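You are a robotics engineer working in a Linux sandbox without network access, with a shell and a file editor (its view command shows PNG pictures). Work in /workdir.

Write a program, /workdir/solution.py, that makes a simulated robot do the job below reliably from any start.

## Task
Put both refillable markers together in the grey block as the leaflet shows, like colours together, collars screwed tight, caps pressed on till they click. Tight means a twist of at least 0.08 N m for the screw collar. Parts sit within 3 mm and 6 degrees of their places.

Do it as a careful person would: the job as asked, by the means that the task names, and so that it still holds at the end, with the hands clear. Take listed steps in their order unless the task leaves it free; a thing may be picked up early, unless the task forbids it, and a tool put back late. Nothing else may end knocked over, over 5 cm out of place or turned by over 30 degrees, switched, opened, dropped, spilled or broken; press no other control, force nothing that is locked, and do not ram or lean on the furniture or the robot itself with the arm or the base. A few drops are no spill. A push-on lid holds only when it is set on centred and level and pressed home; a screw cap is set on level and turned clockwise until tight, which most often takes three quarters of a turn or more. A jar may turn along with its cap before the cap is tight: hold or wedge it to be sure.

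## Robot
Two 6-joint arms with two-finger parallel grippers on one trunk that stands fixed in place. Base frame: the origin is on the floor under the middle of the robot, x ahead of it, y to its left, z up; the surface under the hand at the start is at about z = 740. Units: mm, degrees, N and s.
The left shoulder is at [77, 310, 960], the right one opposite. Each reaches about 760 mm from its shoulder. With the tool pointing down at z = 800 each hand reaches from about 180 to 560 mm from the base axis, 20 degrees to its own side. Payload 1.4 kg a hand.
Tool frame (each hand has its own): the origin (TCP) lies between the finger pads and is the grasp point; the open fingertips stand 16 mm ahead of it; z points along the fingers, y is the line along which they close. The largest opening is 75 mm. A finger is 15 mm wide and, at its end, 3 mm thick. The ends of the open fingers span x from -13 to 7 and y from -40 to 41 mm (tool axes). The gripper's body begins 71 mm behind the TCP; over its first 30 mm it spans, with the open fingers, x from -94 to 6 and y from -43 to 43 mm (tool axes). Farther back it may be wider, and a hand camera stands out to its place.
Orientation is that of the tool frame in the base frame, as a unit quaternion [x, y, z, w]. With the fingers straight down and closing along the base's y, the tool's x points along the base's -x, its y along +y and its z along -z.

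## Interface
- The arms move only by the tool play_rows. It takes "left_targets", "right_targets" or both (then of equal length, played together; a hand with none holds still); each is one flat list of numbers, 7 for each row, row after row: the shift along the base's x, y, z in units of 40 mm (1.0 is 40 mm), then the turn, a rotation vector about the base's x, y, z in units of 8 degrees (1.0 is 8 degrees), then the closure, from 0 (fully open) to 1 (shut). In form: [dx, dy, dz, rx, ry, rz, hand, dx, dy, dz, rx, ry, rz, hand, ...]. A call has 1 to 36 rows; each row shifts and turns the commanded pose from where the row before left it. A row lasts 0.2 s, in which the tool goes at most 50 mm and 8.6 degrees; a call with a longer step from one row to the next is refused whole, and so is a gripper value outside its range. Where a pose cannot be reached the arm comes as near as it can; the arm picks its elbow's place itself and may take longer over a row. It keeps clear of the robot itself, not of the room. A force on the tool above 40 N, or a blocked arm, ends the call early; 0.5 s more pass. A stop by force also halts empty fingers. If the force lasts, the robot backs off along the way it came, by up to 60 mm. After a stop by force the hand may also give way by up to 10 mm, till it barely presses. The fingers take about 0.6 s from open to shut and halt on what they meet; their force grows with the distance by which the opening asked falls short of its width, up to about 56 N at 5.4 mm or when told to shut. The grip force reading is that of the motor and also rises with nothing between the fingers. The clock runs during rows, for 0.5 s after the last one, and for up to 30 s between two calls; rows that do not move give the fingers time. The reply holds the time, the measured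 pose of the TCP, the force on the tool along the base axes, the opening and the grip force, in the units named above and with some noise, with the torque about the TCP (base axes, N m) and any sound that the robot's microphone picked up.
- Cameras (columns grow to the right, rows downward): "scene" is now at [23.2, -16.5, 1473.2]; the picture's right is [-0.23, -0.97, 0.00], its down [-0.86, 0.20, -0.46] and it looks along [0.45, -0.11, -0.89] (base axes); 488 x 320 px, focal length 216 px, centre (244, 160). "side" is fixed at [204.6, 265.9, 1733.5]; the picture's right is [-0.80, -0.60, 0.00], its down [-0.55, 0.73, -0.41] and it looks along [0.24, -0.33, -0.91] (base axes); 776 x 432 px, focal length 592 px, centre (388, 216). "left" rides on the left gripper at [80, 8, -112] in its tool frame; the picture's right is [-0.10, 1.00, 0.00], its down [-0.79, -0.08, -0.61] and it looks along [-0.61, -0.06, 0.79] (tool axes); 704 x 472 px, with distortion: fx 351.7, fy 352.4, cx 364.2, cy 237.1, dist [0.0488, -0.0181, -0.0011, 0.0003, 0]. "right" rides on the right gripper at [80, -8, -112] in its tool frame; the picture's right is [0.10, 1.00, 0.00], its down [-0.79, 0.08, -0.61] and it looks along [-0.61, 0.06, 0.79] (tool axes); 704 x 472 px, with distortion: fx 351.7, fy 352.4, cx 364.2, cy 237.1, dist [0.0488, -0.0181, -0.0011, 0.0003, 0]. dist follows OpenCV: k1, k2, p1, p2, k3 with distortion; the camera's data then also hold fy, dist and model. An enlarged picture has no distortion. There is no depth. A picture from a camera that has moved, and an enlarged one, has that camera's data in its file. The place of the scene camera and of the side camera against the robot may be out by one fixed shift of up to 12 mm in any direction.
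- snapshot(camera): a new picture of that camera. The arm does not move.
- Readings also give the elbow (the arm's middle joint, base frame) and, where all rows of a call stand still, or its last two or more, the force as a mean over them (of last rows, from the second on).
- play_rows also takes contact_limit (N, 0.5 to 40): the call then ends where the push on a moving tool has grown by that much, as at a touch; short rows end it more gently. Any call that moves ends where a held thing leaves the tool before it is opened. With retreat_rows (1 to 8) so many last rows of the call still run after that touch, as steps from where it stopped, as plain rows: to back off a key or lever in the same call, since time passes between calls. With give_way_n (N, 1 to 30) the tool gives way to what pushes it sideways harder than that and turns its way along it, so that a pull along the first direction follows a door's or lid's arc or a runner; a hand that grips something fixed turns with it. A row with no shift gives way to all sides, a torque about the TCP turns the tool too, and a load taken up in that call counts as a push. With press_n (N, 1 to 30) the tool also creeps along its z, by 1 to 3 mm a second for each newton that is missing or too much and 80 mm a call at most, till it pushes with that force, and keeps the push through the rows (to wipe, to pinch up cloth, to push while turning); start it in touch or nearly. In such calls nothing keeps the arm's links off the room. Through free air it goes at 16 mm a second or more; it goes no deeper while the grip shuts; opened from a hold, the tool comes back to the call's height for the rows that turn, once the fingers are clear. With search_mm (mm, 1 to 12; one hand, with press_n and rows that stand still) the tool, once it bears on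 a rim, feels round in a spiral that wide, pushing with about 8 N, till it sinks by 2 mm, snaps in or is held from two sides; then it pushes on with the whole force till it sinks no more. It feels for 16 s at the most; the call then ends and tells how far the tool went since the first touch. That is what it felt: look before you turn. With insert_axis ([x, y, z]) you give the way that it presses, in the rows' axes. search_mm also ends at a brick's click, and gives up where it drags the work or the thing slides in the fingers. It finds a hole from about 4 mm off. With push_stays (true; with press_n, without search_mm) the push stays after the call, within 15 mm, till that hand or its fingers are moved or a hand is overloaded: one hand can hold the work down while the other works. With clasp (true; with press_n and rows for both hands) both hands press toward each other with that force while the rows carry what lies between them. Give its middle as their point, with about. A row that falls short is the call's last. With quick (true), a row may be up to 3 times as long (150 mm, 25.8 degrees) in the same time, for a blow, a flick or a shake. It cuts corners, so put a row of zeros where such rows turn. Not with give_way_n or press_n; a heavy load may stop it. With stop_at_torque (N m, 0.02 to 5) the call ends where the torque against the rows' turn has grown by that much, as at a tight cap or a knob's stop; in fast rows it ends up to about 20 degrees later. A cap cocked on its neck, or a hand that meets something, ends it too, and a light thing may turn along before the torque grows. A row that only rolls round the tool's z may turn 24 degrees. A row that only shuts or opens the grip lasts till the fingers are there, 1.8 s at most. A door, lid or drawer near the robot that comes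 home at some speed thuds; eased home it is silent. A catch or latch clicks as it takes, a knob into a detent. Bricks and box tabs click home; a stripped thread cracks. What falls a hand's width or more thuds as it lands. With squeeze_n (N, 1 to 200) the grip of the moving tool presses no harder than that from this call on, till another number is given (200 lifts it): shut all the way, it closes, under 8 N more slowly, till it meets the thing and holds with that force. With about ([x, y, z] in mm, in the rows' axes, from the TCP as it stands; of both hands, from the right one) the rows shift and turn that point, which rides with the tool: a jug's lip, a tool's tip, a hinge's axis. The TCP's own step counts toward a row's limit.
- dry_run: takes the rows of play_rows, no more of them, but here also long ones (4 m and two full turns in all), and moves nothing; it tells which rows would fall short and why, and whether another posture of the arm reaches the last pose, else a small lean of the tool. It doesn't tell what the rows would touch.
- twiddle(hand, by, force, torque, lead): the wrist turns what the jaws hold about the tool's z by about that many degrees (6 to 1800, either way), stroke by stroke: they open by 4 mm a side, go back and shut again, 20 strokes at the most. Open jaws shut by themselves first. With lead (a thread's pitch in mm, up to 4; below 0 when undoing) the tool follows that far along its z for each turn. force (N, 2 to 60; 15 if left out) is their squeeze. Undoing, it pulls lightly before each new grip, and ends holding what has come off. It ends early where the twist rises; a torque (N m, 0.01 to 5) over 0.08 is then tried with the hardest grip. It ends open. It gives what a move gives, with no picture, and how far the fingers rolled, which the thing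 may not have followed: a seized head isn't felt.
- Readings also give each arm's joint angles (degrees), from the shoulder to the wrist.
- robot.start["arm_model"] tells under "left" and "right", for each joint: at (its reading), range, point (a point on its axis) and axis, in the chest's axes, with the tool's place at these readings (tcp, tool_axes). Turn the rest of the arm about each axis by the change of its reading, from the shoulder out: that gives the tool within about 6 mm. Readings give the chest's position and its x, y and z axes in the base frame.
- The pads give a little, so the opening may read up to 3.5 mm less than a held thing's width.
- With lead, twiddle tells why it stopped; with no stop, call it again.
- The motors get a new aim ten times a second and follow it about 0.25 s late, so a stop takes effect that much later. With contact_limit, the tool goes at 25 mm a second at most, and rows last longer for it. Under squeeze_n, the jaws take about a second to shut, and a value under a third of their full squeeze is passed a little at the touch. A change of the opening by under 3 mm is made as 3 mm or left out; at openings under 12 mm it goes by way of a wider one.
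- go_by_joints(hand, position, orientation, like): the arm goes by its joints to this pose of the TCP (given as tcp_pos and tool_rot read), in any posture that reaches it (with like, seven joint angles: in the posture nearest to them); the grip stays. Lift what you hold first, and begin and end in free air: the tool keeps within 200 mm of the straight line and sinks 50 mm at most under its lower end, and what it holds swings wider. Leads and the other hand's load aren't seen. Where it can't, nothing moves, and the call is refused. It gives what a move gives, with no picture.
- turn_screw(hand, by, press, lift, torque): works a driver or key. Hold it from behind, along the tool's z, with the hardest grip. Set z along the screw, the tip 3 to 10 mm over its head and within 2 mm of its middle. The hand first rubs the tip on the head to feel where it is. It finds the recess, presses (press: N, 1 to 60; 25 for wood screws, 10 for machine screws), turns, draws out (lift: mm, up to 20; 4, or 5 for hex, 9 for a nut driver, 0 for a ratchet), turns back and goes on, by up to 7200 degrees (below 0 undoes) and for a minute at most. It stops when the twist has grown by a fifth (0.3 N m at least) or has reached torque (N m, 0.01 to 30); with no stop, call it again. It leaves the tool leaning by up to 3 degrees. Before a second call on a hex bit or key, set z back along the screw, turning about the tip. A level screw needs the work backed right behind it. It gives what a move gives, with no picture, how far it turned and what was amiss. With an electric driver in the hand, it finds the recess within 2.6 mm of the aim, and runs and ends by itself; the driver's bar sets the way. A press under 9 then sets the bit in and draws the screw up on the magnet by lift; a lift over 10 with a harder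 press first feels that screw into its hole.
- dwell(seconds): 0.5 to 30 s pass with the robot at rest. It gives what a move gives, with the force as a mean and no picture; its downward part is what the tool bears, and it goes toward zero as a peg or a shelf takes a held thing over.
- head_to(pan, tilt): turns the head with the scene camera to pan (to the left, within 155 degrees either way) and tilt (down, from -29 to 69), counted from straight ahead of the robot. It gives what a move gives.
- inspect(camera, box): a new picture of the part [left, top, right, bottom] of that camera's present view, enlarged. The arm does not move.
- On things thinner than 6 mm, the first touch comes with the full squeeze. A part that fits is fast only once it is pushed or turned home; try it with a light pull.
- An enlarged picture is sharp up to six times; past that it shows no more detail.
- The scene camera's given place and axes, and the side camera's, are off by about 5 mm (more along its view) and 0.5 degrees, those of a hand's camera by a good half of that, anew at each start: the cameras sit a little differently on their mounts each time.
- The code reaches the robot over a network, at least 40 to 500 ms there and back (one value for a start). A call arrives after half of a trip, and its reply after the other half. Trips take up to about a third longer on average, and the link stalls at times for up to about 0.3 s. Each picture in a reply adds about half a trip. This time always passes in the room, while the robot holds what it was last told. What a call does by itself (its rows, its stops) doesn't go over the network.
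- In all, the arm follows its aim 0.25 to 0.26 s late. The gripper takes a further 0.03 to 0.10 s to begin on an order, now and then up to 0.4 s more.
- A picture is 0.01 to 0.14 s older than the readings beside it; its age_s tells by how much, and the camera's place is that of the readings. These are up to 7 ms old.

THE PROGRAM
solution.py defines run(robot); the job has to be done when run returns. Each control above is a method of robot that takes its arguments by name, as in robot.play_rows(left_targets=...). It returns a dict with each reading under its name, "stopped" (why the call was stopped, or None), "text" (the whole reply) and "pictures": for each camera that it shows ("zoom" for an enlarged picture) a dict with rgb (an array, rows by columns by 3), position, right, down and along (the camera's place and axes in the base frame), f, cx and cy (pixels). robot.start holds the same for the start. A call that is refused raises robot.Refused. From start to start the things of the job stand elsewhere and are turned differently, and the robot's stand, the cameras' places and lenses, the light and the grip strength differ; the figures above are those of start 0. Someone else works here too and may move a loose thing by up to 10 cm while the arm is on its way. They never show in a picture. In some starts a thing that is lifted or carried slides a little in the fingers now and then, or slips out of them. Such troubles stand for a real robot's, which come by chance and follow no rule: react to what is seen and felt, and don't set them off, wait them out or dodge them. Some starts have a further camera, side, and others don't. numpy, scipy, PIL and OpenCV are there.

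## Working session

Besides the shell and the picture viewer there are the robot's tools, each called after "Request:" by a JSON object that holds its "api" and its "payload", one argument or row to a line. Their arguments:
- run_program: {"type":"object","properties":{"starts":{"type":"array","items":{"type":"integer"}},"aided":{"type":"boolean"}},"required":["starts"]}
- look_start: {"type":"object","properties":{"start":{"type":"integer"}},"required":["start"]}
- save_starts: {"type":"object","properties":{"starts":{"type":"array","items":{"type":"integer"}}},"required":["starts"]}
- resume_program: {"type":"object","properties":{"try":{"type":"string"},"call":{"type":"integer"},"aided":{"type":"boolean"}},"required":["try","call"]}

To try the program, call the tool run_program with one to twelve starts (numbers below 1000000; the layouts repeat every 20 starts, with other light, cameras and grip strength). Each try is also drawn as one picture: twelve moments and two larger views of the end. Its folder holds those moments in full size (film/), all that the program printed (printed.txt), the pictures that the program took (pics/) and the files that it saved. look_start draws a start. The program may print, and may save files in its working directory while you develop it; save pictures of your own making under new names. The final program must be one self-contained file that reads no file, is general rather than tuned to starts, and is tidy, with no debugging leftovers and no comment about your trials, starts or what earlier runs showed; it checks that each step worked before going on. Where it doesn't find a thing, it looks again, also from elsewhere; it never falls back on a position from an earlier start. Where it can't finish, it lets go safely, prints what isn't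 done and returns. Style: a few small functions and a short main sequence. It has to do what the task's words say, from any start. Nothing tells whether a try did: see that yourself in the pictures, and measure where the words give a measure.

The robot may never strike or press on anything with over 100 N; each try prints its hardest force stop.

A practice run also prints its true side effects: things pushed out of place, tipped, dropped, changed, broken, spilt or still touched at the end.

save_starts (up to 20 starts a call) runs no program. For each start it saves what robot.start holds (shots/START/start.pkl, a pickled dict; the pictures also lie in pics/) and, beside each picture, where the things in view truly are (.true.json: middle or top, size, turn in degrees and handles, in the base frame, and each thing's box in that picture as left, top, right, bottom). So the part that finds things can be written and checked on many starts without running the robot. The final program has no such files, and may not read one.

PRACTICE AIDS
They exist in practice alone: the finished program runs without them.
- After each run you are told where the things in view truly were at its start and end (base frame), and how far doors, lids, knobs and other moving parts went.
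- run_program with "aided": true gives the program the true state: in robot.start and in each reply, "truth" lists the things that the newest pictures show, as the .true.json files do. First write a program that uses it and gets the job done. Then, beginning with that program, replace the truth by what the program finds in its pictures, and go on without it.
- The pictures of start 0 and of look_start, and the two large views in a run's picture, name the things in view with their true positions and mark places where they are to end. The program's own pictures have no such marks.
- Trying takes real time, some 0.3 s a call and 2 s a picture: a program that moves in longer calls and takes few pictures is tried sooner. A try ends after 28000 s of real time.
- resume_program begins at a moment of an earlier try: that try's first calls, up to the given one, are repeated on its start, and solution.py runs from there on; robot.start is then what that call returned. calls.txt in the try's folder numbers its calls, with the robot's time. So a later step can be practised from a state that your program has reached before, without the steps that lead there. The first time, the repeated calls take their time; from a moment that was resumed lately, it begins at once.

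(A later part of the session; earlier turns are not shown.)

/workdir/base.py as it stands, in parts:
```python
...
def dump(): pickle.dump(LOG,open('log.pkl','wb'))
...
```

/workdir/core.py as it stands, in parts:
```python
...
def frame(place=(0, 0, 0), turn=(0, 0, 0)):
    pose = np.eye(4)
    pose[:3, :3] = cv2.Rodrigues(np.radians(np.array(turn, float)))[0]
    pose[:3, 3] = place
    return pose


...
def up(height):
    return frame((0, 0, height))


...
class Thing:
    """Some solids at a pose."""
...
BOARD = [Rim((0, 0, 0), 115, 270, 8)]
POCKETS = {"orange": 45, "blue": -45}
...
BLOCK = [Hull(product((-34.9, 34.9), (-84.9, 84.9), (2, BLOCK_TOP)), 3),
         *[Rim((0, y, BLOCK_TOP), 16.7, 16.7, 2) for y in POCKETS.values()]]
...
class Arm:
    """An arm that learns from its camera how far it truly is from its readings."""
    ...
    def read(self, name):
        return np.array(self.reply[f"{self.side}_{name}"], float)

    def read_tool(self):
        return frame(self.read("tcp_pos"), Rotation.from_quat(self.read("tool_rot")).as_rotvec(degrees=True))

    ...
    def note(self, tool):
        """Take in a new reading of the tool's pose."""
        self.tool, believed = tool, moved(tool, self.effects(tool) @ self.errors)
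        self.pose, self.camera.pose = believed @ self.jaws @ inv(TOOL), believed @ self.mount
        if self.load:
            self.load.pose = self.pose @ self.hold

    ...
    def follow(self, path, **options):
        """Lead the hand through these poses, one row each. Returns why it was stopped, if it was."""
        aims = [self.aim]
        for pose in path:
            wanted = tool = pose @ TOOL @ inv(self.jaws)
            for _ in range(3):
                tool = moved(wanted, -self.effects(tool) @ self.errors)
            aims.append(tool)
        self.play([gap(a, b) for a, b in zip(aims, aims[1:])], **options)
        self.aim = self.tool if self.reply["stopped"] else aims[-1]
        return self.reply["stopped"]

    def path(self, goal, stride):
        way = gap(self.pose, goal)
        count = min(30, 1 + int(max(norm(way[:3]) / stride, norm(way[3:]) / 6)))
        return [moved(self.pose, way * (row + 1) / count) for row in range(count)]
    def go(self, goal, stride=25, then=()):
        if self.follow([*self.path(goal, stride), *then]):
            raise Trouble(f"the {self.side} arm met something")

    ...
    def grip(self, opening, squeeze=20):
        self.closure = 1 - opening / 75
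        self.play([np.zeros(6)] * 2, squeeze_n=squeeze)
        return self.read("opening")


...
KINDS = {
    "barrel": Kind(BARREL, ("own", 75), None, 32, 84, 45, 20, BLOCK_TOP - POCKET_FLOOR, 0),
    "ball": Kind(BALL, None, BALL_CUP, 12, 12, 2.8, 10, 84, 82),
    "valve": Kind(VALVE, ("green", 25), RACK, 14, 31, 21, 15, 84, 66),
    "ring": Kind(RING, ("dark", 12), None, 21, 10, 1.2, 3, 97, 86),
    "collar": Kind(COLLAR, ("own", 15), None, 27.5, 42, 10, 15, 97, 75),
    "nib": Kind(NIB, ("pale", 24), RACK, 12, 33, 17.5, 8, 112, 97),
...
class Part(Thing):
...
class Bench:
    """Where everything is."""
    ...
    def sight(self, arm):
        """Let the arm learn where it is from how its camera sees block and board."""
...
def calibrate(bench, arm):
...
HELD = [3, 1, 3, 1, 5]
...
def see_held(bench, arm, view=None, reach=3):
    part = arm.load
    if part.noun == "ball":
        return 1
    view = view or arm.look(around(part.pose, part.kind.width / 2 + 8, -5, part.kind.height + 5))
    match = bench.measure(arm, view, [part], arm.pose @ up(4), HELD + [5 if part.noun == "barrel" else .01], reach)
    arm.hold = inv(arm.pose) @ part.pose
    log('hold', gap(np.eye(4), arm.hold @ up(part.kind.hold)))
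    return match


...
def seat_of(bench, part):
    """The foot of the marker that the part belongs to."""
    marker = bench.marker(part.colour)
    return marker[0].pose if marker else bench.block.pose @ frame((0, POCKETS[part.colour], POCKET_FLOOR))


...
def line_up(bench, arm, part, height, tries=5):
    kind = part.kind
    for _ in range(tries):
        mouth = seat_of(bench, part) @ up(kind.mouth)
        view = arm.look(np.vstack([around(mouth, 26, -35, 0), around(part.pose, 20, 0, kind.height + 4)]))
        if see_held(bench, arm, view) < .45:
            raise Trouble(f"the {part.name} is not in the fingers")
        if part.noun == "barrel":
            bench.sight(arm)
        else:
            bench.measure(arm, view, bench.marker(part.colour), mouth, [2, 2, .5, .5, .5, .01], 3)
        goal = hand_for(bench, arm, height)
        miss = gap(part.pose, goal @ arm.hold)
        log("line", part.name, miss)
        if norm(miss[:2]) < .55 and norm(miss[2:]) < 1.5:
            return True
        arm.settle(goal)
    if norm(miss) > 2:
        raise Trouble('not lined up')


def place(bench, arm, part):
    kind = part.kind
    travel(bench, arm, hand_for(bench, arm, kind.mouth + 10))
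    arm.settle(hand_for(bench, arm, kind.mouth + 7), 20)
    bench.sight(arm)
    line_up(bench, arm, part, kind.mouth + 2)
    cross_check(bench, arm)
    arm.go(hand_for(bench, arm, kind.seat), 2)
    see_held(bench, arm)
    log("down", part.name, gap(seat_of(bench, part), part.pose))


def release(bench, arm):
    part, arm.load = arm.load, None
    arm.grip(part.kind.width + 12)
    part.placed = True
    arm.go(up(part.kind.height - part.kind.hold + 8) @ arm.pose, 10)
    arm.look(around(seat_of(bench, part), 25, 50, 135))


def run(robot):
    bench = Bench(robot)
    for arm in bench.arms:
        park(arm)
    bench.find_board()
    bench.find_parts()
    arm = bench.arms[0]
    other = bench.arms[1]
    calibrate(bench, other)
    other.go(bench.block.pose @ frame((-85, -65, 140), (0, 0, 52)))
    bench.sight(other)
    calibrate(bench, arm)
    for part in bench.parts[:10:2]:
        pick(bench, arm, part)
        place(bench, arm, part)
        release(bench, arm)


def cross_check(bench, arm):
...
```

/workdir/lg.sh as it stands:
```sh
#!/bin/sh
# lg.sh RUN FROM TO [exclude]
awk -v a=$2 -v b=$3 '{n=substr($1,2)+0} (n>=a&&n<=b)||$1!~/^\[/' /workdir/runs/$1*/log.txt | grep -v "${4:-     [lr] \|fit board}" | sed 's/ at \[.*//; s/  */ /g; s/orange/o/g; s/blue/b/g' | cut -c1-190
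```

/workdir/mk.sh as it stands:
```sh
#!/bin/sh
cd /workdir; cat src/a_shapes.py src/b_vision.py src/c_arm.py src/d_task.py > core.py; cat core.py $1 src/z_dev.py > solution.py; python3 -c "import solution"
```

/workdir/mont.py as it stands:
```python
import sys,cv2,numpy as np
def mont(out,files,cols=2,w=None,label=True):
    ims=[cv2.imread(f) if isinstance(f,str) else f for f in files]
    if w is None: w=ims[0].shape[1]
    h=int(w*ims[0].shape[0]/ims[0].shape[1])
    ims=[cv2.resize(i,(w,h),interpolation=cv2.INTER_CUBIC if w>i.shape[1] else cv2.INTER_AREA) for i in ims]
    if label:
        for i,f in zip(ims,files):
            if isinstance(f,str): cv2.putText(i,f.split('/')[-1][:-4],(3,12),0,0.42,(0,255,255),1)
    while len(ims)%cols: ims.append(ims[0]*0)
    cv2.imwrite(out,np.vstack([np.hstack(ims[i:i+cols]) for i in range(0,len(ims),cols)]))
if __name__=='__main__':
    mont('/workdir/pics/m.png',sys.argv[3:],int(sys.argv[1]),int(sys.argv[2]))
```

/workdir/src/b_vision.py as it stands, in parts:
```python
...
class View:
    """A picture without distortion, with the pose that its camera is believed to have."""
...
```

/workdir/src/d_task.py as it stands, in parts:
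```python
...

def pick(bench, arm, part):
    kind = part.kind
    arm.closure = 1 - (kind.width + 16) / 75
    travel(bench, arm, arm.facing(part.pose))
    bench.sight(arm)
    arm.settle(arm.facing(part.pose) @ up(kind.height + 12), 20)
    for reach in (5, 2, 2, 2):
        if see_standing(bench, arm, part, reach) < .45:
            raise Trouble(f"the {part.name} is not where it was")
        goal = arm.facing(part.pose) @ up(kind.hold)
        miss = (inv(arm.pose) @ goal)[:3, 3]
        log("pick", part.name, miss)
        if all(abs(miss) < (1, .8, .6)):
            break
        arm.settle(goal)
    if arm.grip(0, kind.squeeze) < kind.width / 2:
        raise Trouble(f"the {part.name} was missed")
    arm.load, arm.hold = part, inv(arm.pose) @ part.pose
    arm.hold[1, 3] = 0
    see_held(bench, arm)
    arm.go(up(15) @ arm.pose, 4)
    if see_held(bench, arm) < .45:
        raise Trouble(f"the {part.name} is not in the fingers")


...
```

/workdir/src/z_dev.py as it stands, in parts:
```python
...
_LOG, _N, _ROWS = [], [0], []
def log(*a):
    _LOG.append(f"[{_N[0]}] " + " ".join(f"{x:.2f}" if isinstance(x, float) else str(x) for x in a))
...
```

View /workdir/pics/m.png

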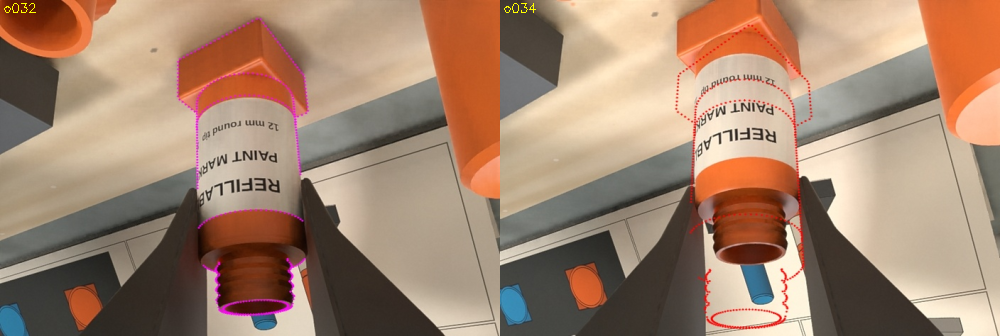

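```bash
cd /workdir && cat > solution.py <<'E'
def run(robot):
    def p(t,r): print(t,r['time'],r['left_opening'],r['left_grasp_force'],r['stopped'])
    p('start',robot.start)
    for i in range(3): p('still',robot.play_rows(left_targets=[0,0,0,0,0,0,1]))
    for sq in (2,4,7,10,15,20,30,45):
        p('open',robot.play_rows(left_targets=[0,0,0,0,0,0,.45]))
        p(sq,robot.play_rows(left_targets=[0,0,0,0,0,0,1],squeeze_n=sq))
        p(sq,robot.play_rows(left_targets=[0,0,0,0,0,0,1]*3))
E
tail -4 runs/010_start3/calls.txt | cut -c1-200
```

```text
31 41.4 s play_rows
32 41.6 s inspect
33 43.5 s play_rows
34 43.8 s inspect
```

Request:
{"api": "resume_program", "payload": {
  "try": "010_start3",
  "call": 33
}}

```text
start 3: the program ran to its end; ended at 81 s after 27 calls; force stops 0; side effects: pen barrel0 is still touched; picture: runs/011_start3/film.png
truly, at the start (base frame, mm): marker barrel middle [610.0, 135.0, 792.0], turned -90.0 degrees; mixing ball middle [470.0, 230.0, 760.0], turned -90.0 degrees; paint valve middle [470.0, 130.0, 765.0], turned -90.0 degrees; foam ring middle [535.0, 205.0, 755.0], turned -90.0 degrees; felt nib middle [470.0, 180.0, 767.0], turned -90.0 degrees; marker barrel middle [610.0, -135.0, 792.0], turned -90.0 degrees; mixing ball middle [470.0, -230.0, 760.0], turned -90.0 degrees; paint valve middle [470.0, -130.0, 765.0], turned -90.0 degrees; foam ring middle [535.0, -205.0, 755.0], turned -90.0 degrees; felt nib middle [470.0, -180.0, 767.0], turned -90.0 degrees; screw collar middle [537.0, 135.0, 771.0], turned -90.0 degrees; marker cap middle [610.0, 210.0, 782.0], turned -90.0 degrees; screw collar middle [537.0, -135.0, 771.0], turned -90.0 degrees; marker cap middle [610.0, -210.0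, 782.0], turned -90.0 degrees
truly, at the end (base frame, mm): marker barrel middle [608.0, 136.0, 792.0], turned -93.0 degrees; mixing ball middle [470.0, 230.0, 760.0], turned -90.0 degrees; paint valve middle [470.0, 130.0, 765.0], turned -90.0 degrees; foam ring middle [535.0, 205.0, 755.0], turned -90.0 degrees; felt nib middle [470.0, 180.0, 767.0], turned -90.0 degrees; marker barrel middle [610.0, -135.0, 792.0], turned -90.0 degrees; mixing ball middle [470.0, -230.0, 760.0], turned -90.0 degrees; paint valve middle [470.0, -130.0, 765.0], turned -90.0 degrees; foam ring middle [535.0, -205.0, 755.0], turned -90.0 degrees; felt nib middle [470.0, -180.0, 767.0], turned -90.0 degrees; screw collar middle [537.0, 135.0, 771.0], turned -90.0 degrees; marker cap middle [610.0, 210.0, 782.0], turned -90.0 degrees; screw collar middle [537.0, -135.0, 771.0], turned -90.0 degrees; marker cap middle [610.0, -210.0, 782.0], turned -90.0 degrees; filling block middle [540.0, 0.0, 762.0], turned -90.0 degrees; marker ware board middle [540.0, 0.0, 749.0], turned -90.0 degrees
start 43.5 32.2 0.1 None
still 44.6 31.1 16.0 None
still 45.5 31.1 16.2 None
still 46.5 31.1 15.8 None
open 47.7 40.9 0.1 None
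2 49.3 31.6 3.5 None
2 50.7 31.6 3.9 None
open 51.8 41.7 0.0 None
4 54.1 31.4 6.4 None
4 55.5 31.4 6.3 None
open 56.5 41.4 0.2 None
7 58.1 31.4 6.6 None
7 59.5 31.4 7.2 None
open 60.7 41.4 0.0 None
10 62.5 31.1 10.0 None
10 63.8 31.1 10.0 None
open 65.0 41.2 0.0 None
15 66.8 31.1 9.1 None
15 68.2 31.1 9.0 None
open 69.4 41.2 0.0 None
20 71.7 31.1 15.5 None
20 73.3 31.1 16.1 None
open 74.3 40.9 0.0 None
30 75.7 30.8 30.9 None
30 77.0 30.8 30.6 None
open 78.2 41.7 0.2 None
45 79.6 30.5 41.7 None
45 81.0 30.5 42.4 None
```

```bash
cd /workdir && python3 - <<'E'
s=open('src/d_task.py').read()
s=s.replace('''        pick(bench, arm, part)
        place''','''        for _ in range(3):
            was = part.pose
            try:
                pick(bench, arm, part)
                break
            except Trouble as e:
                log(e)
                arm.load, part.pose = None, was
                arm.grip(part.kind.width + 16)
        place''')
open('src/d_task.py','w').write(s)
E
./mk.sh
```

```text
(no output)
```

Request:
{"api": "run_program", "payload": {
  "starts": [3],
  "aided": true
}}

```text
start 3: the program ran to its end; ended at 224 s after 173 calls; force stops 0; side effects: none; picture: runs/012_start3/film.png
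truly, at the start (base frame, mm): marker barrel middle [610.0, 135.0, 792.0], turned -90.0 degrees; mixing ball middle [470.0, 230.0, 760.0], turned -90.0 degrees; paint valve middle [470.0, 130.0, 765.0], turned -90.0 degrees; foam ring middle [535.0, 205.0, 755.0], turned -90.0 degrees; felt nib middle [470.0, 180.0, 767.0], turned -90.0 degrees; marker barrel middle [610.0, -135.0, 792.0], turned -90.0 degrees; mixing ball middle [470.0, -230.0, 760.0], turned -90.0 degrees; paint valve middle [470.0, -130.0, 765.0], turned -90.0 degrees; foam ring middle [535.0, -205.0, 755.0], turned -90.0 degrees; felt nib middle [470.0, -180.0, 767.0], turned -90.0 degrees; screw collar middle [537.0, 135.0, 771.0], turned -90.0 degrees; marker cap middle [610.0, 210.0, 782.0], turned -90.0 degrees; screw collar middle [537.0, -135.0, 771.0], turned -90.0 degrees; marker cap middle [610.0, -210.0, 782.0], turned -90.0 degrees
truly, at the end (base frame, mm): marker barrel middle [541.0, 45.0, 801.0], turned -90.0 degrees; mixing ball middle [539.0, 43.0, 781.0], turned -107.0 degrees; paint valve middle [540.0, 44.0, 840.0], turned -94.0 degrees; foam ring middle [540.0, 44.0, 850.0], turned -113.0 degrees; felt nib middle [470.0, 180.0, 767.0], turned -90.0 degrees; marker barrel middle [610.0, -135.0, 792.0], turned -90.0 degrees; mixing ball middle [470.0, -230.0, 760.0], turned -90.0 degrees; paint valve middle [470.0, -130.0, 765.0], turned -90.0 degrees; foam ring middle [535.0, -205.0, 755.0], turned -90.0 degrees; felt nib middle [470.0, -180.0, 767.0], turned -90.0 degrees; screw collar middle [541.0, 45.0, 859.0], turned -102.0 degrees; marker cap middle [610.0, 210.0, 782.0], turned -90.0 degrees; screw collar middle [537.0, -135.0, 771.0], turned -90.0 degrees;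 marker cap middle [610.0, -210.0, 782.0], turned -90.0 degrees; filling block middle [540.0, 0.0, 762.0], turned -90.0 degrees; marker ware board middle [540.0, 0.0, 749.0], turned -90.0 degrees
```

```bash
cd /workdir && ./lg.sh 012 34 999 | head -130
```

```text
[34] fit o_barrel q 0.79 d [ 0.24 0.38 0.53 -0.11 0.04 0.01]
[34] hold [ 0.26 0.07 0.71 0.23 -0.22 26.48]
[36] fit o_barrel q 0.80 d [-0.14 -0.02 0.11 -0.05 -0.2 -0.19]
[36] hold [ 0.13 0.05 0.82 0.13 -0.4 26.28]
[41] fit o_barrel q 0.79 d [ 0.1 0.02 -0.01 -0.04 0.19 0.04]
[41] hold [ 0.22 0.07 0.81 0.14 -0.2 26.32]
[42] line o barrel [ 2.7 -0.15 -2.25 -0.37 -0.6 0.35]
[44] fit o_barrel q 0.77 d [-0.04 0.02 0. 0.03 -0.08 0.02]
[44] hold [ 0.19 0.1 0.81 0.15 -0.28 26.34]
[45] line o barrel [ 1.68 0.12 1.03 -0.23 -0.13 0.22]
[47] fit o_barrel q 0.78 d [ 0.08 -0.03 -0.04 -0. 0.08 -0.01]
[47] hold [ 0.26 0.06 0.78 0.17 -0.21 26.33]
[48] line o barrel [-0.41 -0.46 -1.26 -0.14 -0.11 0.06]
[50] fit o_barrel q 0.79 d [ 0.01 0.01 0. -0.02 0.04 -0.03]
[50] hold [ 0.27 0.07 0.78 0.16 -0.17 26.29]
[51] line o barrel [ 0.37 0.02 -0.56 0.04 -0.04 -0.14]
[52] fit block q 1.00 d [-0.4 0.24 0.04 -0.02 0.09 0. ]
[52] fit o_barrel q 0.83 d [ 0.73 1.65 -0.71 -0.42 -0.05 0. ]
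[52] fit fingers q 0.29 d [ 3.01 -0.09 -5.79 0.01 -0. 0. ]
[52] cross 1.00 0.83 [-0.05 -1.58 -1.82] own [ 0.34 0.19 -2.56]
[54] fit o_barrel q 0.72 d [-0.25 -0.02 0.16 -0.03 -0.28 -1.41]
[54] hold [ 0.04 0.04 0.94 0.06 -0.44 24.88]
[54] down o barrel [ 0.71 -0.25 0.39 -0.33 -0.4 -1.21]
[62] fit o_ball q 0.82 d [-0.09 1.89 -0.35 0. 0. 0. ]
[62] pick o ball [ -0.86 2.3 -20.79]
[64] fit o_ball q 0.80 d [ 0.08 -0.21 -0.49 0. 0. 0. ]
[64] pick o ball [ 0.29 0.55 -0.6 ]
[71] fit o_barrel q 0.95 d [-0.49 -0.21 -0.22 0.25 0.41 0. ]
[71] line o ball [ 0.33 -0.76 -4.34 0.27 0.31 0.07]
[73] fit o_barrel q 0.96 d [ 0.13 -0.2 0.08 -0.01 0.03 0. ]
[73] line o ball [ 0.27 -0.52 -0.68 0.07 -0.16 -0.01]
[75] fit o_barrel q 0.95 d [-0.04 -0.05 -0.09 0.02 0.01 0. ]
[75] line o ball [ 0.29 -0.83 0.69 0.06 -0.22 0.04]
[77] fit o_barrel q 0.94 d [-0.08 -0.45 0.13 -0.01 0.02 0. ]
[77] line o ball [ 0.43 -0.36 0.12 0.1 -0.19 0.02]
[79] fit o_barrel q 0.96 d [ 0.46 0.76 -0.08 0.01 -0.02 0. ]
[79] line o ball [ 0.01 0.09 -0.33 -0.38 0.2 0.12]
[80] fit o_barrel q 0.96 d [-0.81 0.49 -0.07 0.12 0.03 0. ]
[80] fit o_ball q 0.93 d [-0.56 0.14 0.03 -0. 0.01 -0. ]
[80] fit fingers q 0.68 d [-1.82 -0. 0.11 0. -0.01 -0. ]
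[80] cross 0.96 0.93 [-0.42 0.03 -2.43] own [-0.05 0.06 -2.33]
[81] down o ball [ 0.19 0.27 82.86 0.11 -0.24 -16.9 ]
[89] fit o_valve q 0.98 d [-0.49 -1.07 -0.34 0.04 0. 0. ]
[89] pick o valve [ 1.21 -1.63 -22.3 ]
[91] fit o_valve q 0.98 d [-0.07 0.06 -0.13 0.04 -0.01 0. ]
[91] pick o valve [ 0.32 -0.15 0.1 ]
[93] fit o_valve q 0.78 d [ 0.35 -0.04 0.31 -0.11 -0.18 0. ]
[93] hold [ 0.1 -0.01 0.6 -0.18 0.13 32.24]
[95] fit o_valve q 0.91 d [-0.02 0. 0. 0. 0.06 0. ]
[95] hold [ 0.07 -0.01 0.6 -0.16 0.19 32.24]
[100] fit o_valve q 0.92 d [ 0.2 0.03 -0.06 0.2 -0.17 -0. ]
[100] hold [ 0.28 0.04 0.54 -0.01 -0.03 32.24]
[100] fit o_barrel+ q 0.81 d [-0.34 -0.12 -0.14 -0.01 0.02 0. ]
[100] line o valve [-1.05 -0.74 -4.48 -0.03 0.13 -0.22]
[102] fit o_valve q 0.91 d [-0.14 -0.02 0.07 -0.09 0.1 -0. ]
[102] hold [ 0.14 0.01 0.62 -0.08 0.1 32.24]
[102] fit o_barrel+ q 0.85 d [-0.58 -1.1 0.06 0.02 0.03 0. ]
[102] line o valve [ 0.3 -0.88 -0.32 0.03 0. -0.26]
[104] fit o_valve q 0.91 d [ 0.05 -0. -0.04 -0.08 0. 0. ]
[104] hold [ 0.19 0. 0.58 -0.15 0.13 32.24]
[104] fit o_barrel+ q 0.87 d [0.24 0.24 0.02 0.02 0.02 0. ]
[104] line o valve [ 0.47 0.3 -0.5 0.12 -0.08 0.24]
[106] fit o_valve q 0.91 d [ 0.01 -0.01 0.01 -0.02 -0.04 0. ]
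[106] hold [ 0.2 -0. 0.59 -0.18 0.09 32.24]
[106] fit o_barrel+ q 0.91 d [-0.01 0.13 0.26 0. -0.01 0. ]
[106] line o valve [ 0.16 -0.8 0.89 0.13 -0.12 0.26]
[108] fit o_valve q 0.91 d [-0.01 0.01 -0.01 0.05 0.02 0. ]
[108] hold [ 0.19 0.01 0.58 -0.13 0.1 32.24]
[108] fit o_barrel+ q 0.86 d [-0.34 -0.03 -0.36 -0.01 -0.01 0. ]
[108] line o valve [ 0.32 0.13 -0.65 -0.37 -0.05 0.2 ]
[109] fit o_barrel+ q 0.96 d [ 0.24 1.39 0.05 0.13 -0.01 0. ]
[109] fit o_valve q 0.93 d [-0.29 0.15 0.51 0.02 -0.37 -0. ]
[109] fit fingers q 0.73 d [-1.41 0. 0.62 0.01 -0.02 -0. ]
[109] cross 0.96 0.93 [-0.14 1.56 -3.12] own [ 0.18 0.28 -2.65]
[111] fit o_valve q 0.96 d [-0.1 -0. 0.01 -0.02 0.08 0. ]
[111] hold [ 0.08 0. 0.59 -0.13 0.18 32.24]
[111] down o valve [ 0.07 0.78 66.88 -0.01 -0.03 -4.19]
[119] fit o_ring q 0.84 d [-1.61 -0.65 -0.67 -0.01 -0.02 0. ]
[119] pick o ring [ -1.2 -0.28 -21.93]
[121] fit o_ring q 0.80 d [ 0.09 0.38 -0.18 -0. -0.03 0. ]
[121] pick o ring [ 0.33 0.55 -0.37]
[123] fit o_ring q 0.86 d [ 4.05 -0.19 -1.33 0.09 -2.07 0. ]
[123] hold [ 3.97 -0.19 -0.64 -0.18 -2.16 21.24]
[125] fit o_ring q 0.98 d [ 0.49 -0.03 -0.24 0.12 -0.23 0. ]
[125] hold [ 4.48 -0.21 -0.86 -0.1 -2.41 21.23]
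[130] fit o_ring q 1.00 d [ 0.34 -0.01 -0.17 0.14 -0.49 0. ]
[130] hold [ 4.87 -0.21 -1. -0.06 -2.92 21.23]
[130] fit o_barrel+ q 0.48 d [-0.21 0.15 -0.27 0.57 -1.96 0. ]
[130] line o ring [-1.1 -1.6 -4. 0.59 -1.49 -0.2 ]
[132] fit o_ring q 0.84 d [-0.65 -0.06 0.33 0.21 0.34 0. ]
[132] hold [ 4.19 -0.25 -0.7 0.22 -2.63 21.23]
[132] fit o_barrel+ q 0.43 d [ 0.37 0.33 -0.01 0.04 -0.68 0. ]
[132] line o ring [ 0.98 -0.99 0.77 -0.35 -0.38 -0.11]
[134] fit o_ring q 1.00 d [ 0.93 0.05 -0.5 -0.23 -0.67 -0. ]
[134] hold [ 5.17 -0.22 -1.15 -0.13 -3.25 21.23]
[134] fit o_barrel+ q 0.43 d [ 0.18 0.25 0.15 0.08 -0.67 0. ]
[134] line o ring [-0.35 0.87 0.99 0.32 0.31 0.06]
[136] fit o_ring q 0.90 d [-0.12 -0.02 0.13 -0.09 0.36 -0. ]
[136] hold [ 5.02 -0.25 -1.06 -0.15 -2.88 21.24]
[136] fit o_barrel+ q 0.46 d [-0.37 -0.18 -0.33 0.09 -0.7 0. ]
[136] line o ring [-0.86 0.42 -1.62 0.14 -0.85 0.11]
[138] fit o_ring q 0.95 d [ 0.1 0.01 -0.1 -0.02 -0.27 -0. ]
[138] hold [ 5.14 -0.24 -1.13 -0.21 -3.14 21.24]
[138] fit o_barrel+ q 0.44 d [ 0.89 0.35 0.35 -0.07 -0.07 0. ]
[138] line o ring [ 0.55 -0.17 0.9 0.22 -0.25 0.12]
[140] fit o_barrel+ q 0.48 d [ 0.03 0.65 0.02 1.83 0.67 -0. ]
[140] fit o_ring q 0.48 d [-0.13 0.05 0.43 0.01 -0.02 -0. ]
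[140] fit fingers q 0.51 d [-1.25 -0.01 -0.83 0. 0.01 0. ]
[140] cross 0.48 0.48 [ 0.85 0.88 -1.48] own [ 1.06 0.33 -1.06]
[142] fit o_ring q 1.00 d [ 0.04 -0.04 -0.5 0.1 -18.43 0. ]
[142] hold [ 6.53 -0.28 0.26 -3.53 -21.38 21.05]
[142] down o ring [ 0.43 -2.85 90.69 -8.36 -16.46 -15.6 ]
[150] fit o_collar q 0.97 d [-0.66 -0.39 -1.01 0.08 -0.03 0. ]
[150] pick o collar [ -0.81 -1.54 -46.28]
[152] fit o_collar q 0.94 d [-0.35 -0.62 -0.13 0.01 0.02 -0. ]
[152] pick o collar [-0.06 -0.08 -0.6 ]
[154] fit o_collar q 0.90 d [ 0.24 0.01 0.26 -0.01 -0.09 -0. ]
[154] hold [ 0.06 -0. -0.4 0.07 0.07 28.78]
[156] fit o_collar q 0.90 d [-0.03 0.02 0. -0.03 0.05 -0. ]
[156] hold [ 0.03 0.01 -0.4 0.05 0.13 28.78]
[161] fit o_collar q 0.92 d [-0.82 0. -0.55 0.09 1.68 -0. ]
[161] hold [-0.92 0.02 -0.95 0.57 1.75 28.78]
[161] fit o_barrel+ q 0.57 d [ 0.45 0.11 0.3 -0.26 0.54 0. ]
[161] line o collar [ 2.18 -0.52 -4.45 -1.41 -0.8 0.11]
[163] fit o_collar q 0.91 d [-0.03 -0.03 0.03 -0.06 -0.11 0. ]
[163] hold [-0.95 -0.01 -0.92 0.48 1.65 28.78]
[163] fit o_barrel+ q 0.61 d [-0.22 -0.73 0.29 -0.34 0.34 0. ]
[163] line o collar [ 0.34 -0.8 0.82 -0.18 0.04 0.1 ]
[165] fit o_collar q 0.90 d [ 0.01 0.01 -0.03 0.05 0.04 -0. ]
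[165] hold [-0.94 -0. -0.95 0.53 1.68 28.78]
```

```bash
cd /workdir && ./lg.sh 012 122 124 xx | cut -c1-150; ./lg.sh 012 168 173 xx;  cd runs/012_start3; python3 ../../mont.py 4 400 o052.jpg o091.jpg o095.jpg o108.jpg o109.jpg o121.jpg o123.jpg o125.jpg o138.jpg o140.jpg o142.jpg o156.jpg o165.jpg o168.jpg o170.jpg $(ls pics/*zoom.png | tail -1)
```

```text
[122] l 2 [0. 0. 0. 0. 0. 0.] {'squeeze_n': 3} t 158.70 F [-0.4, 0.5, -0.3] M [0.02, -0.01, -0.03] op 19.30 2.00 
[123] fit o_ring q 0.86 d [ 4.05 -0.19 -1.33 0.09 -2.07 0. ]
[123] hold [ 3.97 -0.19 -0.64 -0.18 -2.16 21.24]
[124] l 4 [-0.1 0.2 14.2 -0. 0.1 0.1] t 160.80 F [3.9, -0.3, -2.8] M [-0.02, -0.04, 0.0] op 19.30 1.80 
[168] fit o_barrel+ q 0.55 d [-0.57 0.58 -0.76 1.11 1.05 -0. ]
[168] fit o_collar q 0.80 d [-1.11 0.31 0.24 0.15 0.05 -0. ]
[168] fit fingers q 0.64 d [-1.95 -0. 0.28 -0. 0. -0. ]
[168] cross 0.55 0.80 [ 0.75 0.28 -3.01] own [ 0.47 -0.11 -2. ]
[169] l 12 [ 1. -0.3 -23.9 -0.1 0.4 -0.1] t 219.40 F [-2.4, 1.5, 4.3] M [-0.01, 0.09, 0.02] op 26.90 14.80 
[170] fit o_collar q 0.89 d [-0.35 -0. -0.02 -0.08 1.73 0. ]
[170] hold [-1.45 -0. -0.92 0.87 3.38 28.77]
[170] down o collar [-0.86 0.22 78.75 0.95 0.97 -7.61]
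[171] l 2 [0. 0. 0. 0. 0. 0.] {'squeeze_n': 20} t 221.40 F [-2.8, 0.1, 0.7] M [0.0, -0.03, -0.02] op 40.00 0.10 
[172] l 5 [ 0.7 0. 42.2 -0.1 -0.3 0.2] t 223.20 F [-3.6, 2.1, -1.5] M [-0.01, -0.03, 0.03] op 40.00 0.20 
```

View /workdir/pics/m.png

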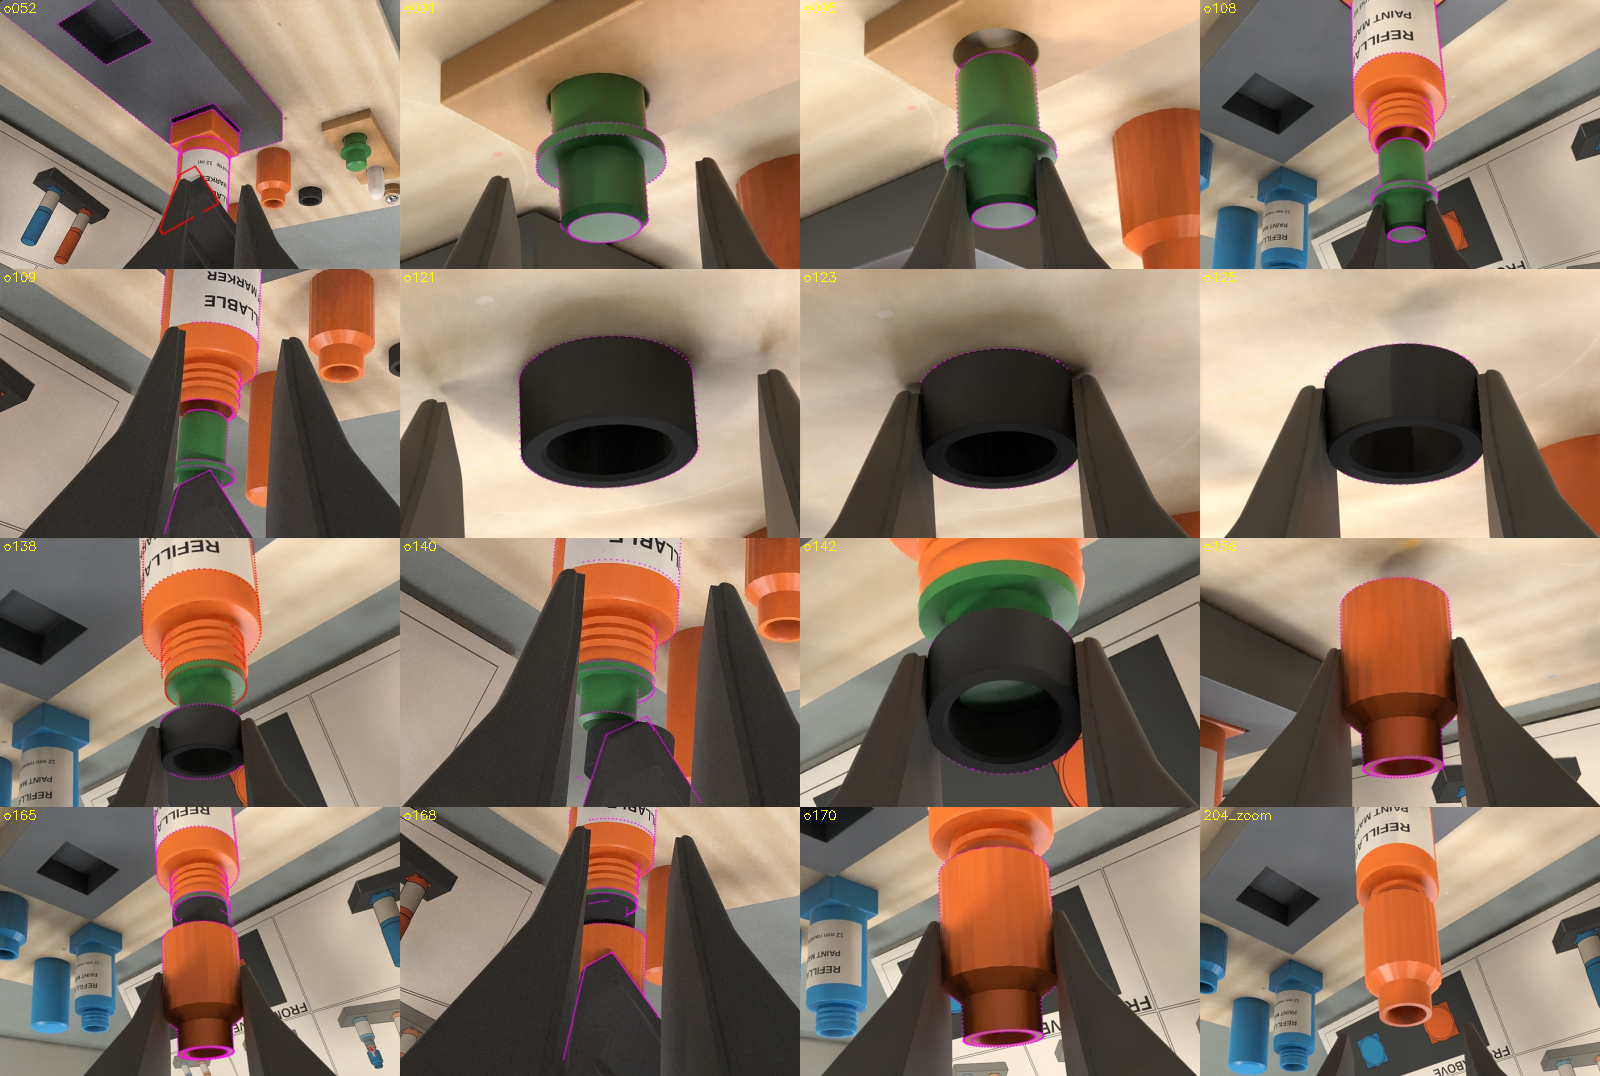

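```bash
cd /workdir && python3 - <<'E'
s=open('src/d_task.py').read()
s=s.replace('''HELD + [5 if part.noun == "barrel" else .01], reach)''','''[.02 if part.noun == "ring" else 3] + HELD[1:] + [5 if part.noun == "barrel" else .01], reach)''')
s=s.replace("    part.placed = True\n","    part.pose = seat_of(bench, part) @ up(16 if part.noun == 'ball' else part.kind.seat)\n    part.placed = True\n")
s=s.replace("    cross_check(bench, arm)\n    arm.go","    arm.go")
s=s.replace('''    other = bench.arms[1]
    calibrate(bench, other)
    other.go(bench.block.pose @ frame((-85, -65, 140), (0, 0, 52)))
    bench.sight(other)
''','')
s=s.replace("< .55 and norm","< (.6 if part.noun == 'barrel' else .8) and norm").replace("15, 97, 75)","15, 97, 77)")
s=s.replace("        release(bench, arm)\n","        save(bench)\n        release(bench, arm)\n        save(bench)\n")
open('src/d_task.py','w').write(s)
s=open('src/z_dev.py').read()
s+='''
def save(bench):
    arms = [{k: v for k, v in a.__dict__.items() if k in ('aim', 'closure', 'errors', 'doubt', 'mount', 'jaws', 'hold', 'model', 'chest')} | dict(load=a.load and a.load.name, cam={k: v for k, v in a.camera.__dict__.items() if k in ('f', 'size', 'centre')}) for a in bench.arms]
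    st = dict(arms=arms, board=bench.board.pose, block=bench.block.pose, parts=[(p.pose, p.placed) for p in bench.parts], head={k: v for k, v in bench.head.__dict__.items() if k in ('f', 'size', 'centre', 'pose', 'read')}, n=_N[0])
    _pk.dump(st, open(f'state{_N[0]}.pkl', 'wb')); log('saved')
def restore(robot, blob):
    import base64
    st = _pk.loads(base64.b64decode(blob)); b = Bench.__new__(Bench); b.robot = robot; _N[0] = st['n']
    b.board, b.block = Thing("board", BOARD, st['board']), Thing("block", BLOCK, st['block'])
    b.parts = [Part(colour, noun) for noun in KINDS for colour in POCKETS]
    for p, v in zip(b.parts, st['parts']): p.pose, p.placed = v
    b.head = View.__new__(View); b.head.__dict__.update(st['head']); b.arms = []
    for side, d in zip(('left', 'right'), st['arms']):
        a = Arm.__new__(Arm); a.__dict__.update(d); a.robot, a.side, a.reply, a.sign = robot, side, robot.start, 1 if side == 'left' else -1
        if side + '_tcp_pos' not in a.reply: a.reply = robot.dwell(seconds=.5)
        a.camera = View.__new__(View); a.camera.__dict__.update(d['cam']); a.load = next((p for p in b.parts if p.name == d['load']), None)
        a.note(a.read_tool()); b.arms.append(a)
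    return b
'''
open('src/z_dev.py','w').write(s)
E
cat > mk.sh <<'E'
#!/bin/sh
# mk.sh [extra.py [state.pkl]]
cd /workdir; cat src/a_shapes.py src/b_vision.py src/c_arm.py src/d_*.py > core.py; cat core.py $1 src/z_dev.py > solution.py
[ -n "$2" ] && echo "BLOB = '$(base64 -w0 $2)'" >> solution.py
python3 -c "import solution"
E
./mk.sh
```

```text
(no output)
```

Request:
{"api": "run_program", "payload": {
  "starts": [3],
  "aided": true
}}

```text
start 3: the program ran to its end; ended at 121 s after 93 calls; force stops 0; side effects: none; picture: runs/013_start3/film.png
truly, at the start (base frame, mm): marker barrel middle [610.0, 135.0, 792.0], turned -90.0 degrees; mixing ball middle [470.0, 230.0, 760.0], turned -90.0 degrees; paint valve middle [470.0, 130.0, 765.0], turned -90.0 degrees; foam ring middle [535.0, 205.0, 755.0], turned -90.0 degrees; felt nib middle [470.0, 180.0, 767.0], turned -90.0 degrees; marker barrel middle [610.0, -135.0, 792.0], turned -90.0 degrees; mixing ball middle [470.0, -230.0, 760.0], turned -90.0 degrees; paint valve middle [470.0, -130.0, 765.0], turned -90.0 degrees; foam ring middle [535.0, -205.0, 755.0], turned -90.0 degrees; felt nib middle [470.0, -180.0, 767.0], turned -90.0 degrees; screw collar middle [537.0, 135.0, 771.0], turned -90.0 degrees; marker cap middle [610.0, 210.0, 782.0], turned -90.0 degrees; screw collar middle [537.0, -135.0, 771.0], turned -90.0 degrees; marker cap middle [610.0, -210.0, 782.0], turned -90.0 degrees
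truly, at the end (base frame, mm): marker barrel middle [540.0, 45.0, 801.0], turned -91.0 degrees; mixing ball middle [542.0, 46.0, 781.0], turned -105.0 degrees; paint valve middle [473.0, 128.0, 767.0], turned -80.0 degrees; foam ring middle [535.0, 205.0, 755.0], turned -90.0 degrees; felt nib middle [470.0, 180.0, 767.0], turned -90.0 degrees; marker barrel middle [610.0, -135.0, 792.0], turned -90.0 degrees; mixing ball middle [470.0, -230.0, 760.0], turned -90.0 degrees; paint valve middle [470.0, -130.0, 765.0], turned -90.0 degrees; foam ring middle [535.0, -205.0, 755.0], turned -90.0 degrees; felt nib middle [470.0, -180.0, 767.0], turned -90.0 degrees; screw collar middle [537.0, 135.0, 771.0], turned -90.0 degrees; marker cap middle [610.0, 210.0, 782.0], turned -90.0 degrees; screw collar middle [537.0, -135.0, 771.0], turned -90.0 degrees; marker cap middle [610.0, -210.0, 782.0], turned -90.0 degrees; filling block middle [540.0, 0.0, 762.0], turned -90.0 degrees; marker ware board middle [540.0, 0.0, 749.0], turned -90.0 degrees
   ~~~~~^^^^^^^^^^^^^^^^^^
  File "solution.py", line 696, in place
    travel(bench, arm, hand_for(bench, arm, kind.mouth + 10))
                       ~~~~~~~~^^^^^^^^^^^^^^^^^^^^^^^^^^^^^
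  File "solution.py", line 668, in hand_for
    axis = seat_of(bench, arm.load) @ up(height)
           ~~~~~~~^^^^^^^^^^^^^^^^^
  File "solution.py", line 662, in seat_of
    marker = bench.marker(part.colour)
                          ^^^^^^^^^^^
AttributeError: 'NoneType' object has no attribute 'colour'
```

```bash
cd /workdir; ./lg.sh 013 0 999 | grep "line\|down\|saved\|ring\|Trouble"
```

```text
[34] line o barrel [ 2.42 -0.99 -1.72 -0.41 -0.4 0.09]
[37] line o barrel [-0.12 -0.41 -0.89 -0.19 -0.21 0.17]
[39] down o barrel [ 0.15 0.21 0.2 -0.22 -0.44 2.95]
[39] saved
[42] saved
[60] line o ball [-0.9 -2.74 -4.89 -0.08 0.13 -0.35]
[62] line o ball [ 1.19 -1.13 2.02 -0.09 -0.5 0.2 ]
[64] line o ball [ 0.49 0.65 -0.29 -0.12 -0.16 -0.15]
[66] line o ball [ 0.06 -0.5 -0.33 -0.15 -0.17 -0.17]
[67] down o ball [ 0.87 0.13 81.13 -0.11 -0.4 -17.82]
[67] saved
[70] saved
 File "solution.py", line 788, in run
 File "solution.py", line 732, in run
 File "solution.py", line 696, in place
 File "solution.py", line 668, in hand_for
 File "solution.py", line 662, in seat_of
```

```bash
cd /workdir && ./lg.sh 013 75 93 "fit board" | grep "^\[" | cut -c1-150; cd runs/013_start3;  python3 ../../mont.py 4 400 o07[89].jpg o08[0-3].jpg o093.jpg; nproc
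```

```text
[75] fit o_valve q 0.98 d [-1.11 -1.09 -0.64 0.04 0.02 0. ]
[75] pick o valve [ -0.21 -1.75 -23.35]
[76] l 6 [ -1.3 -1.3 -23.1 0.2 0.1 -0. ] t 100.70 F [1.0, 0.6, 1.2] M [0.0, 0.04, 0.01] op 29.70 0.10 
[77] fit o_valve q 0.98 d [ 0.44 0.2 -0.11 0.05 0.01 0. ]
[77] pick o valve [0.64 0.55 0.2 ]
[78] l 2 [0. 0. 0. 0. 0. 0.] {'squeeze_n': 15} t 103.00 F [-2.7, 0.9, 5.9] M [0.0, -0.09, 0.01] op 16.20 9.20 
[79] fit o_valve q 0.24 d [ 9.31 0.37 -2.7 -2.93 -14.37 -0. ]
[79] hold [ 3.21 0. 2. -0.18 -0.58 32.19]
[80] l 4 [-1.8 2.8 13.1 0.3 0.6 0.2] t 104.90 F [-0.9, -0.6, -2.6] M [0.01, -0.05, 0.06] op 0.00 19.20 stopped in row 4 (left hand): the held thing le
[80] the left arm met something
[81] l 2 [0. 0. 0. 0. 0. 0.] {'squeeze_n': 20} t 106.30 F [0.3, -0.7, -1.3] M [0.0, 0.03, 0.0] op 30.00 0.00 
[82] l 4 [-0.5 0.4 77.4 0.1 0.3 0. ] t 107.90 F [0.1, -1.1, -1.8] M [0.0, -0.06, 0.0] op 30.00 0.00 
[83] l 1 [ 3.1 -2.8 -0.1 -0.4 -0.5 -0.1] t 108.90 F [0.0, 1.1, 1.4] M [0.03, 0.03, 0.0] op 30.00 0.00 
[85] l 8 [ -0.2 -0.3 -65.8 -0. 0.1 -0. ] t 112.00 F [-2.6, 2.3, 1.9] M [0.01, 0.02, 0.03] op 30.00 0.00 
[86] fit o_valve q 0.25 d [ 4.81 -2.85 0.01 -0.01 0. 0. ]
[86] the o valve is not where it was
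[87] l 2 [0. 0. 0. 0. 0. 0.] {'squeeze_n': 20} t 113.70 F [-0.6, 1.1, 1.3] M [0.0, 0.06, 0.01] op 30.00 0.10 
[88] l 3 [-0.8 -0.2 65.2 -0. -0. 0.1] t 115.10 F [0.4, 0.3, -2.7] M [-0.05, -0.07, -0.02] op 30.00 0.10 
[89] l 1 [ 1.5 0.7 0. 0. 0.1 -0.2] t 116.10 F [-3.2, 1.4, -0.9] M [-0.03, 0.0, 0.01] op 30.00 0.00 
[91] l 8 [ 0.9 1.2 -65.3 0. -0. 0.2] t 119.10 F [0.9, 0.2, 1.1] M [-0.01, 0.03, -0.02] op 30.00 0.00 
[92] fit o_valve q 0.23 d [ 4.81 -5.49 -0.35 0.01 0.01 0. ]
[92] the o valve is not where it was
[93] l 2 [0. 0. 0. 0. 0. 0.] {'squeeze_n': 20} t 120.80 F [0.8, 0.3, 1.0] M [0.0, 0.04, 0.0] op 30.00 0.10 
[93] Traceback (most recent call last):
2[ WARN:0@0.010] global loadsave.cpp:275 findDecoder imread_('o08[0-3].jpg'): can't open/read file: check file path/integrity
[ WARN:0@0.010] global loadsave.cpp:275 findDecoder imread_('o093.jpg'): can't open/read file: check file path/integrity
Traceback (most recent call last):
  File "/workdir/runs/013_start3/../../mont.py", line 13, in <module>
    mont('/workdir/pics/m.png',sys.argv[3:],int(sys.argv[1]),int(sys.argv[2]))
    ~~~~^^^^^^^^^^^^^^^^^^^^^^^^^^^^^^^^^^^^^^^^^^^^^^^^^^^^^^^^^^^^^^^^^^^^^^
  File "/workdir/runs/013_start3/../../mont.py", line 6, in mont
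    ims=[cv2.resize(i,(w,h),interpolation=cv2.INTER_CUBIC if w>i.shape[1] else cv2.INTER_AREA) for i in ims]
                                                               ^^^^^^^
AttributeError: 'NoneType' object has no attribute 'shape'
```

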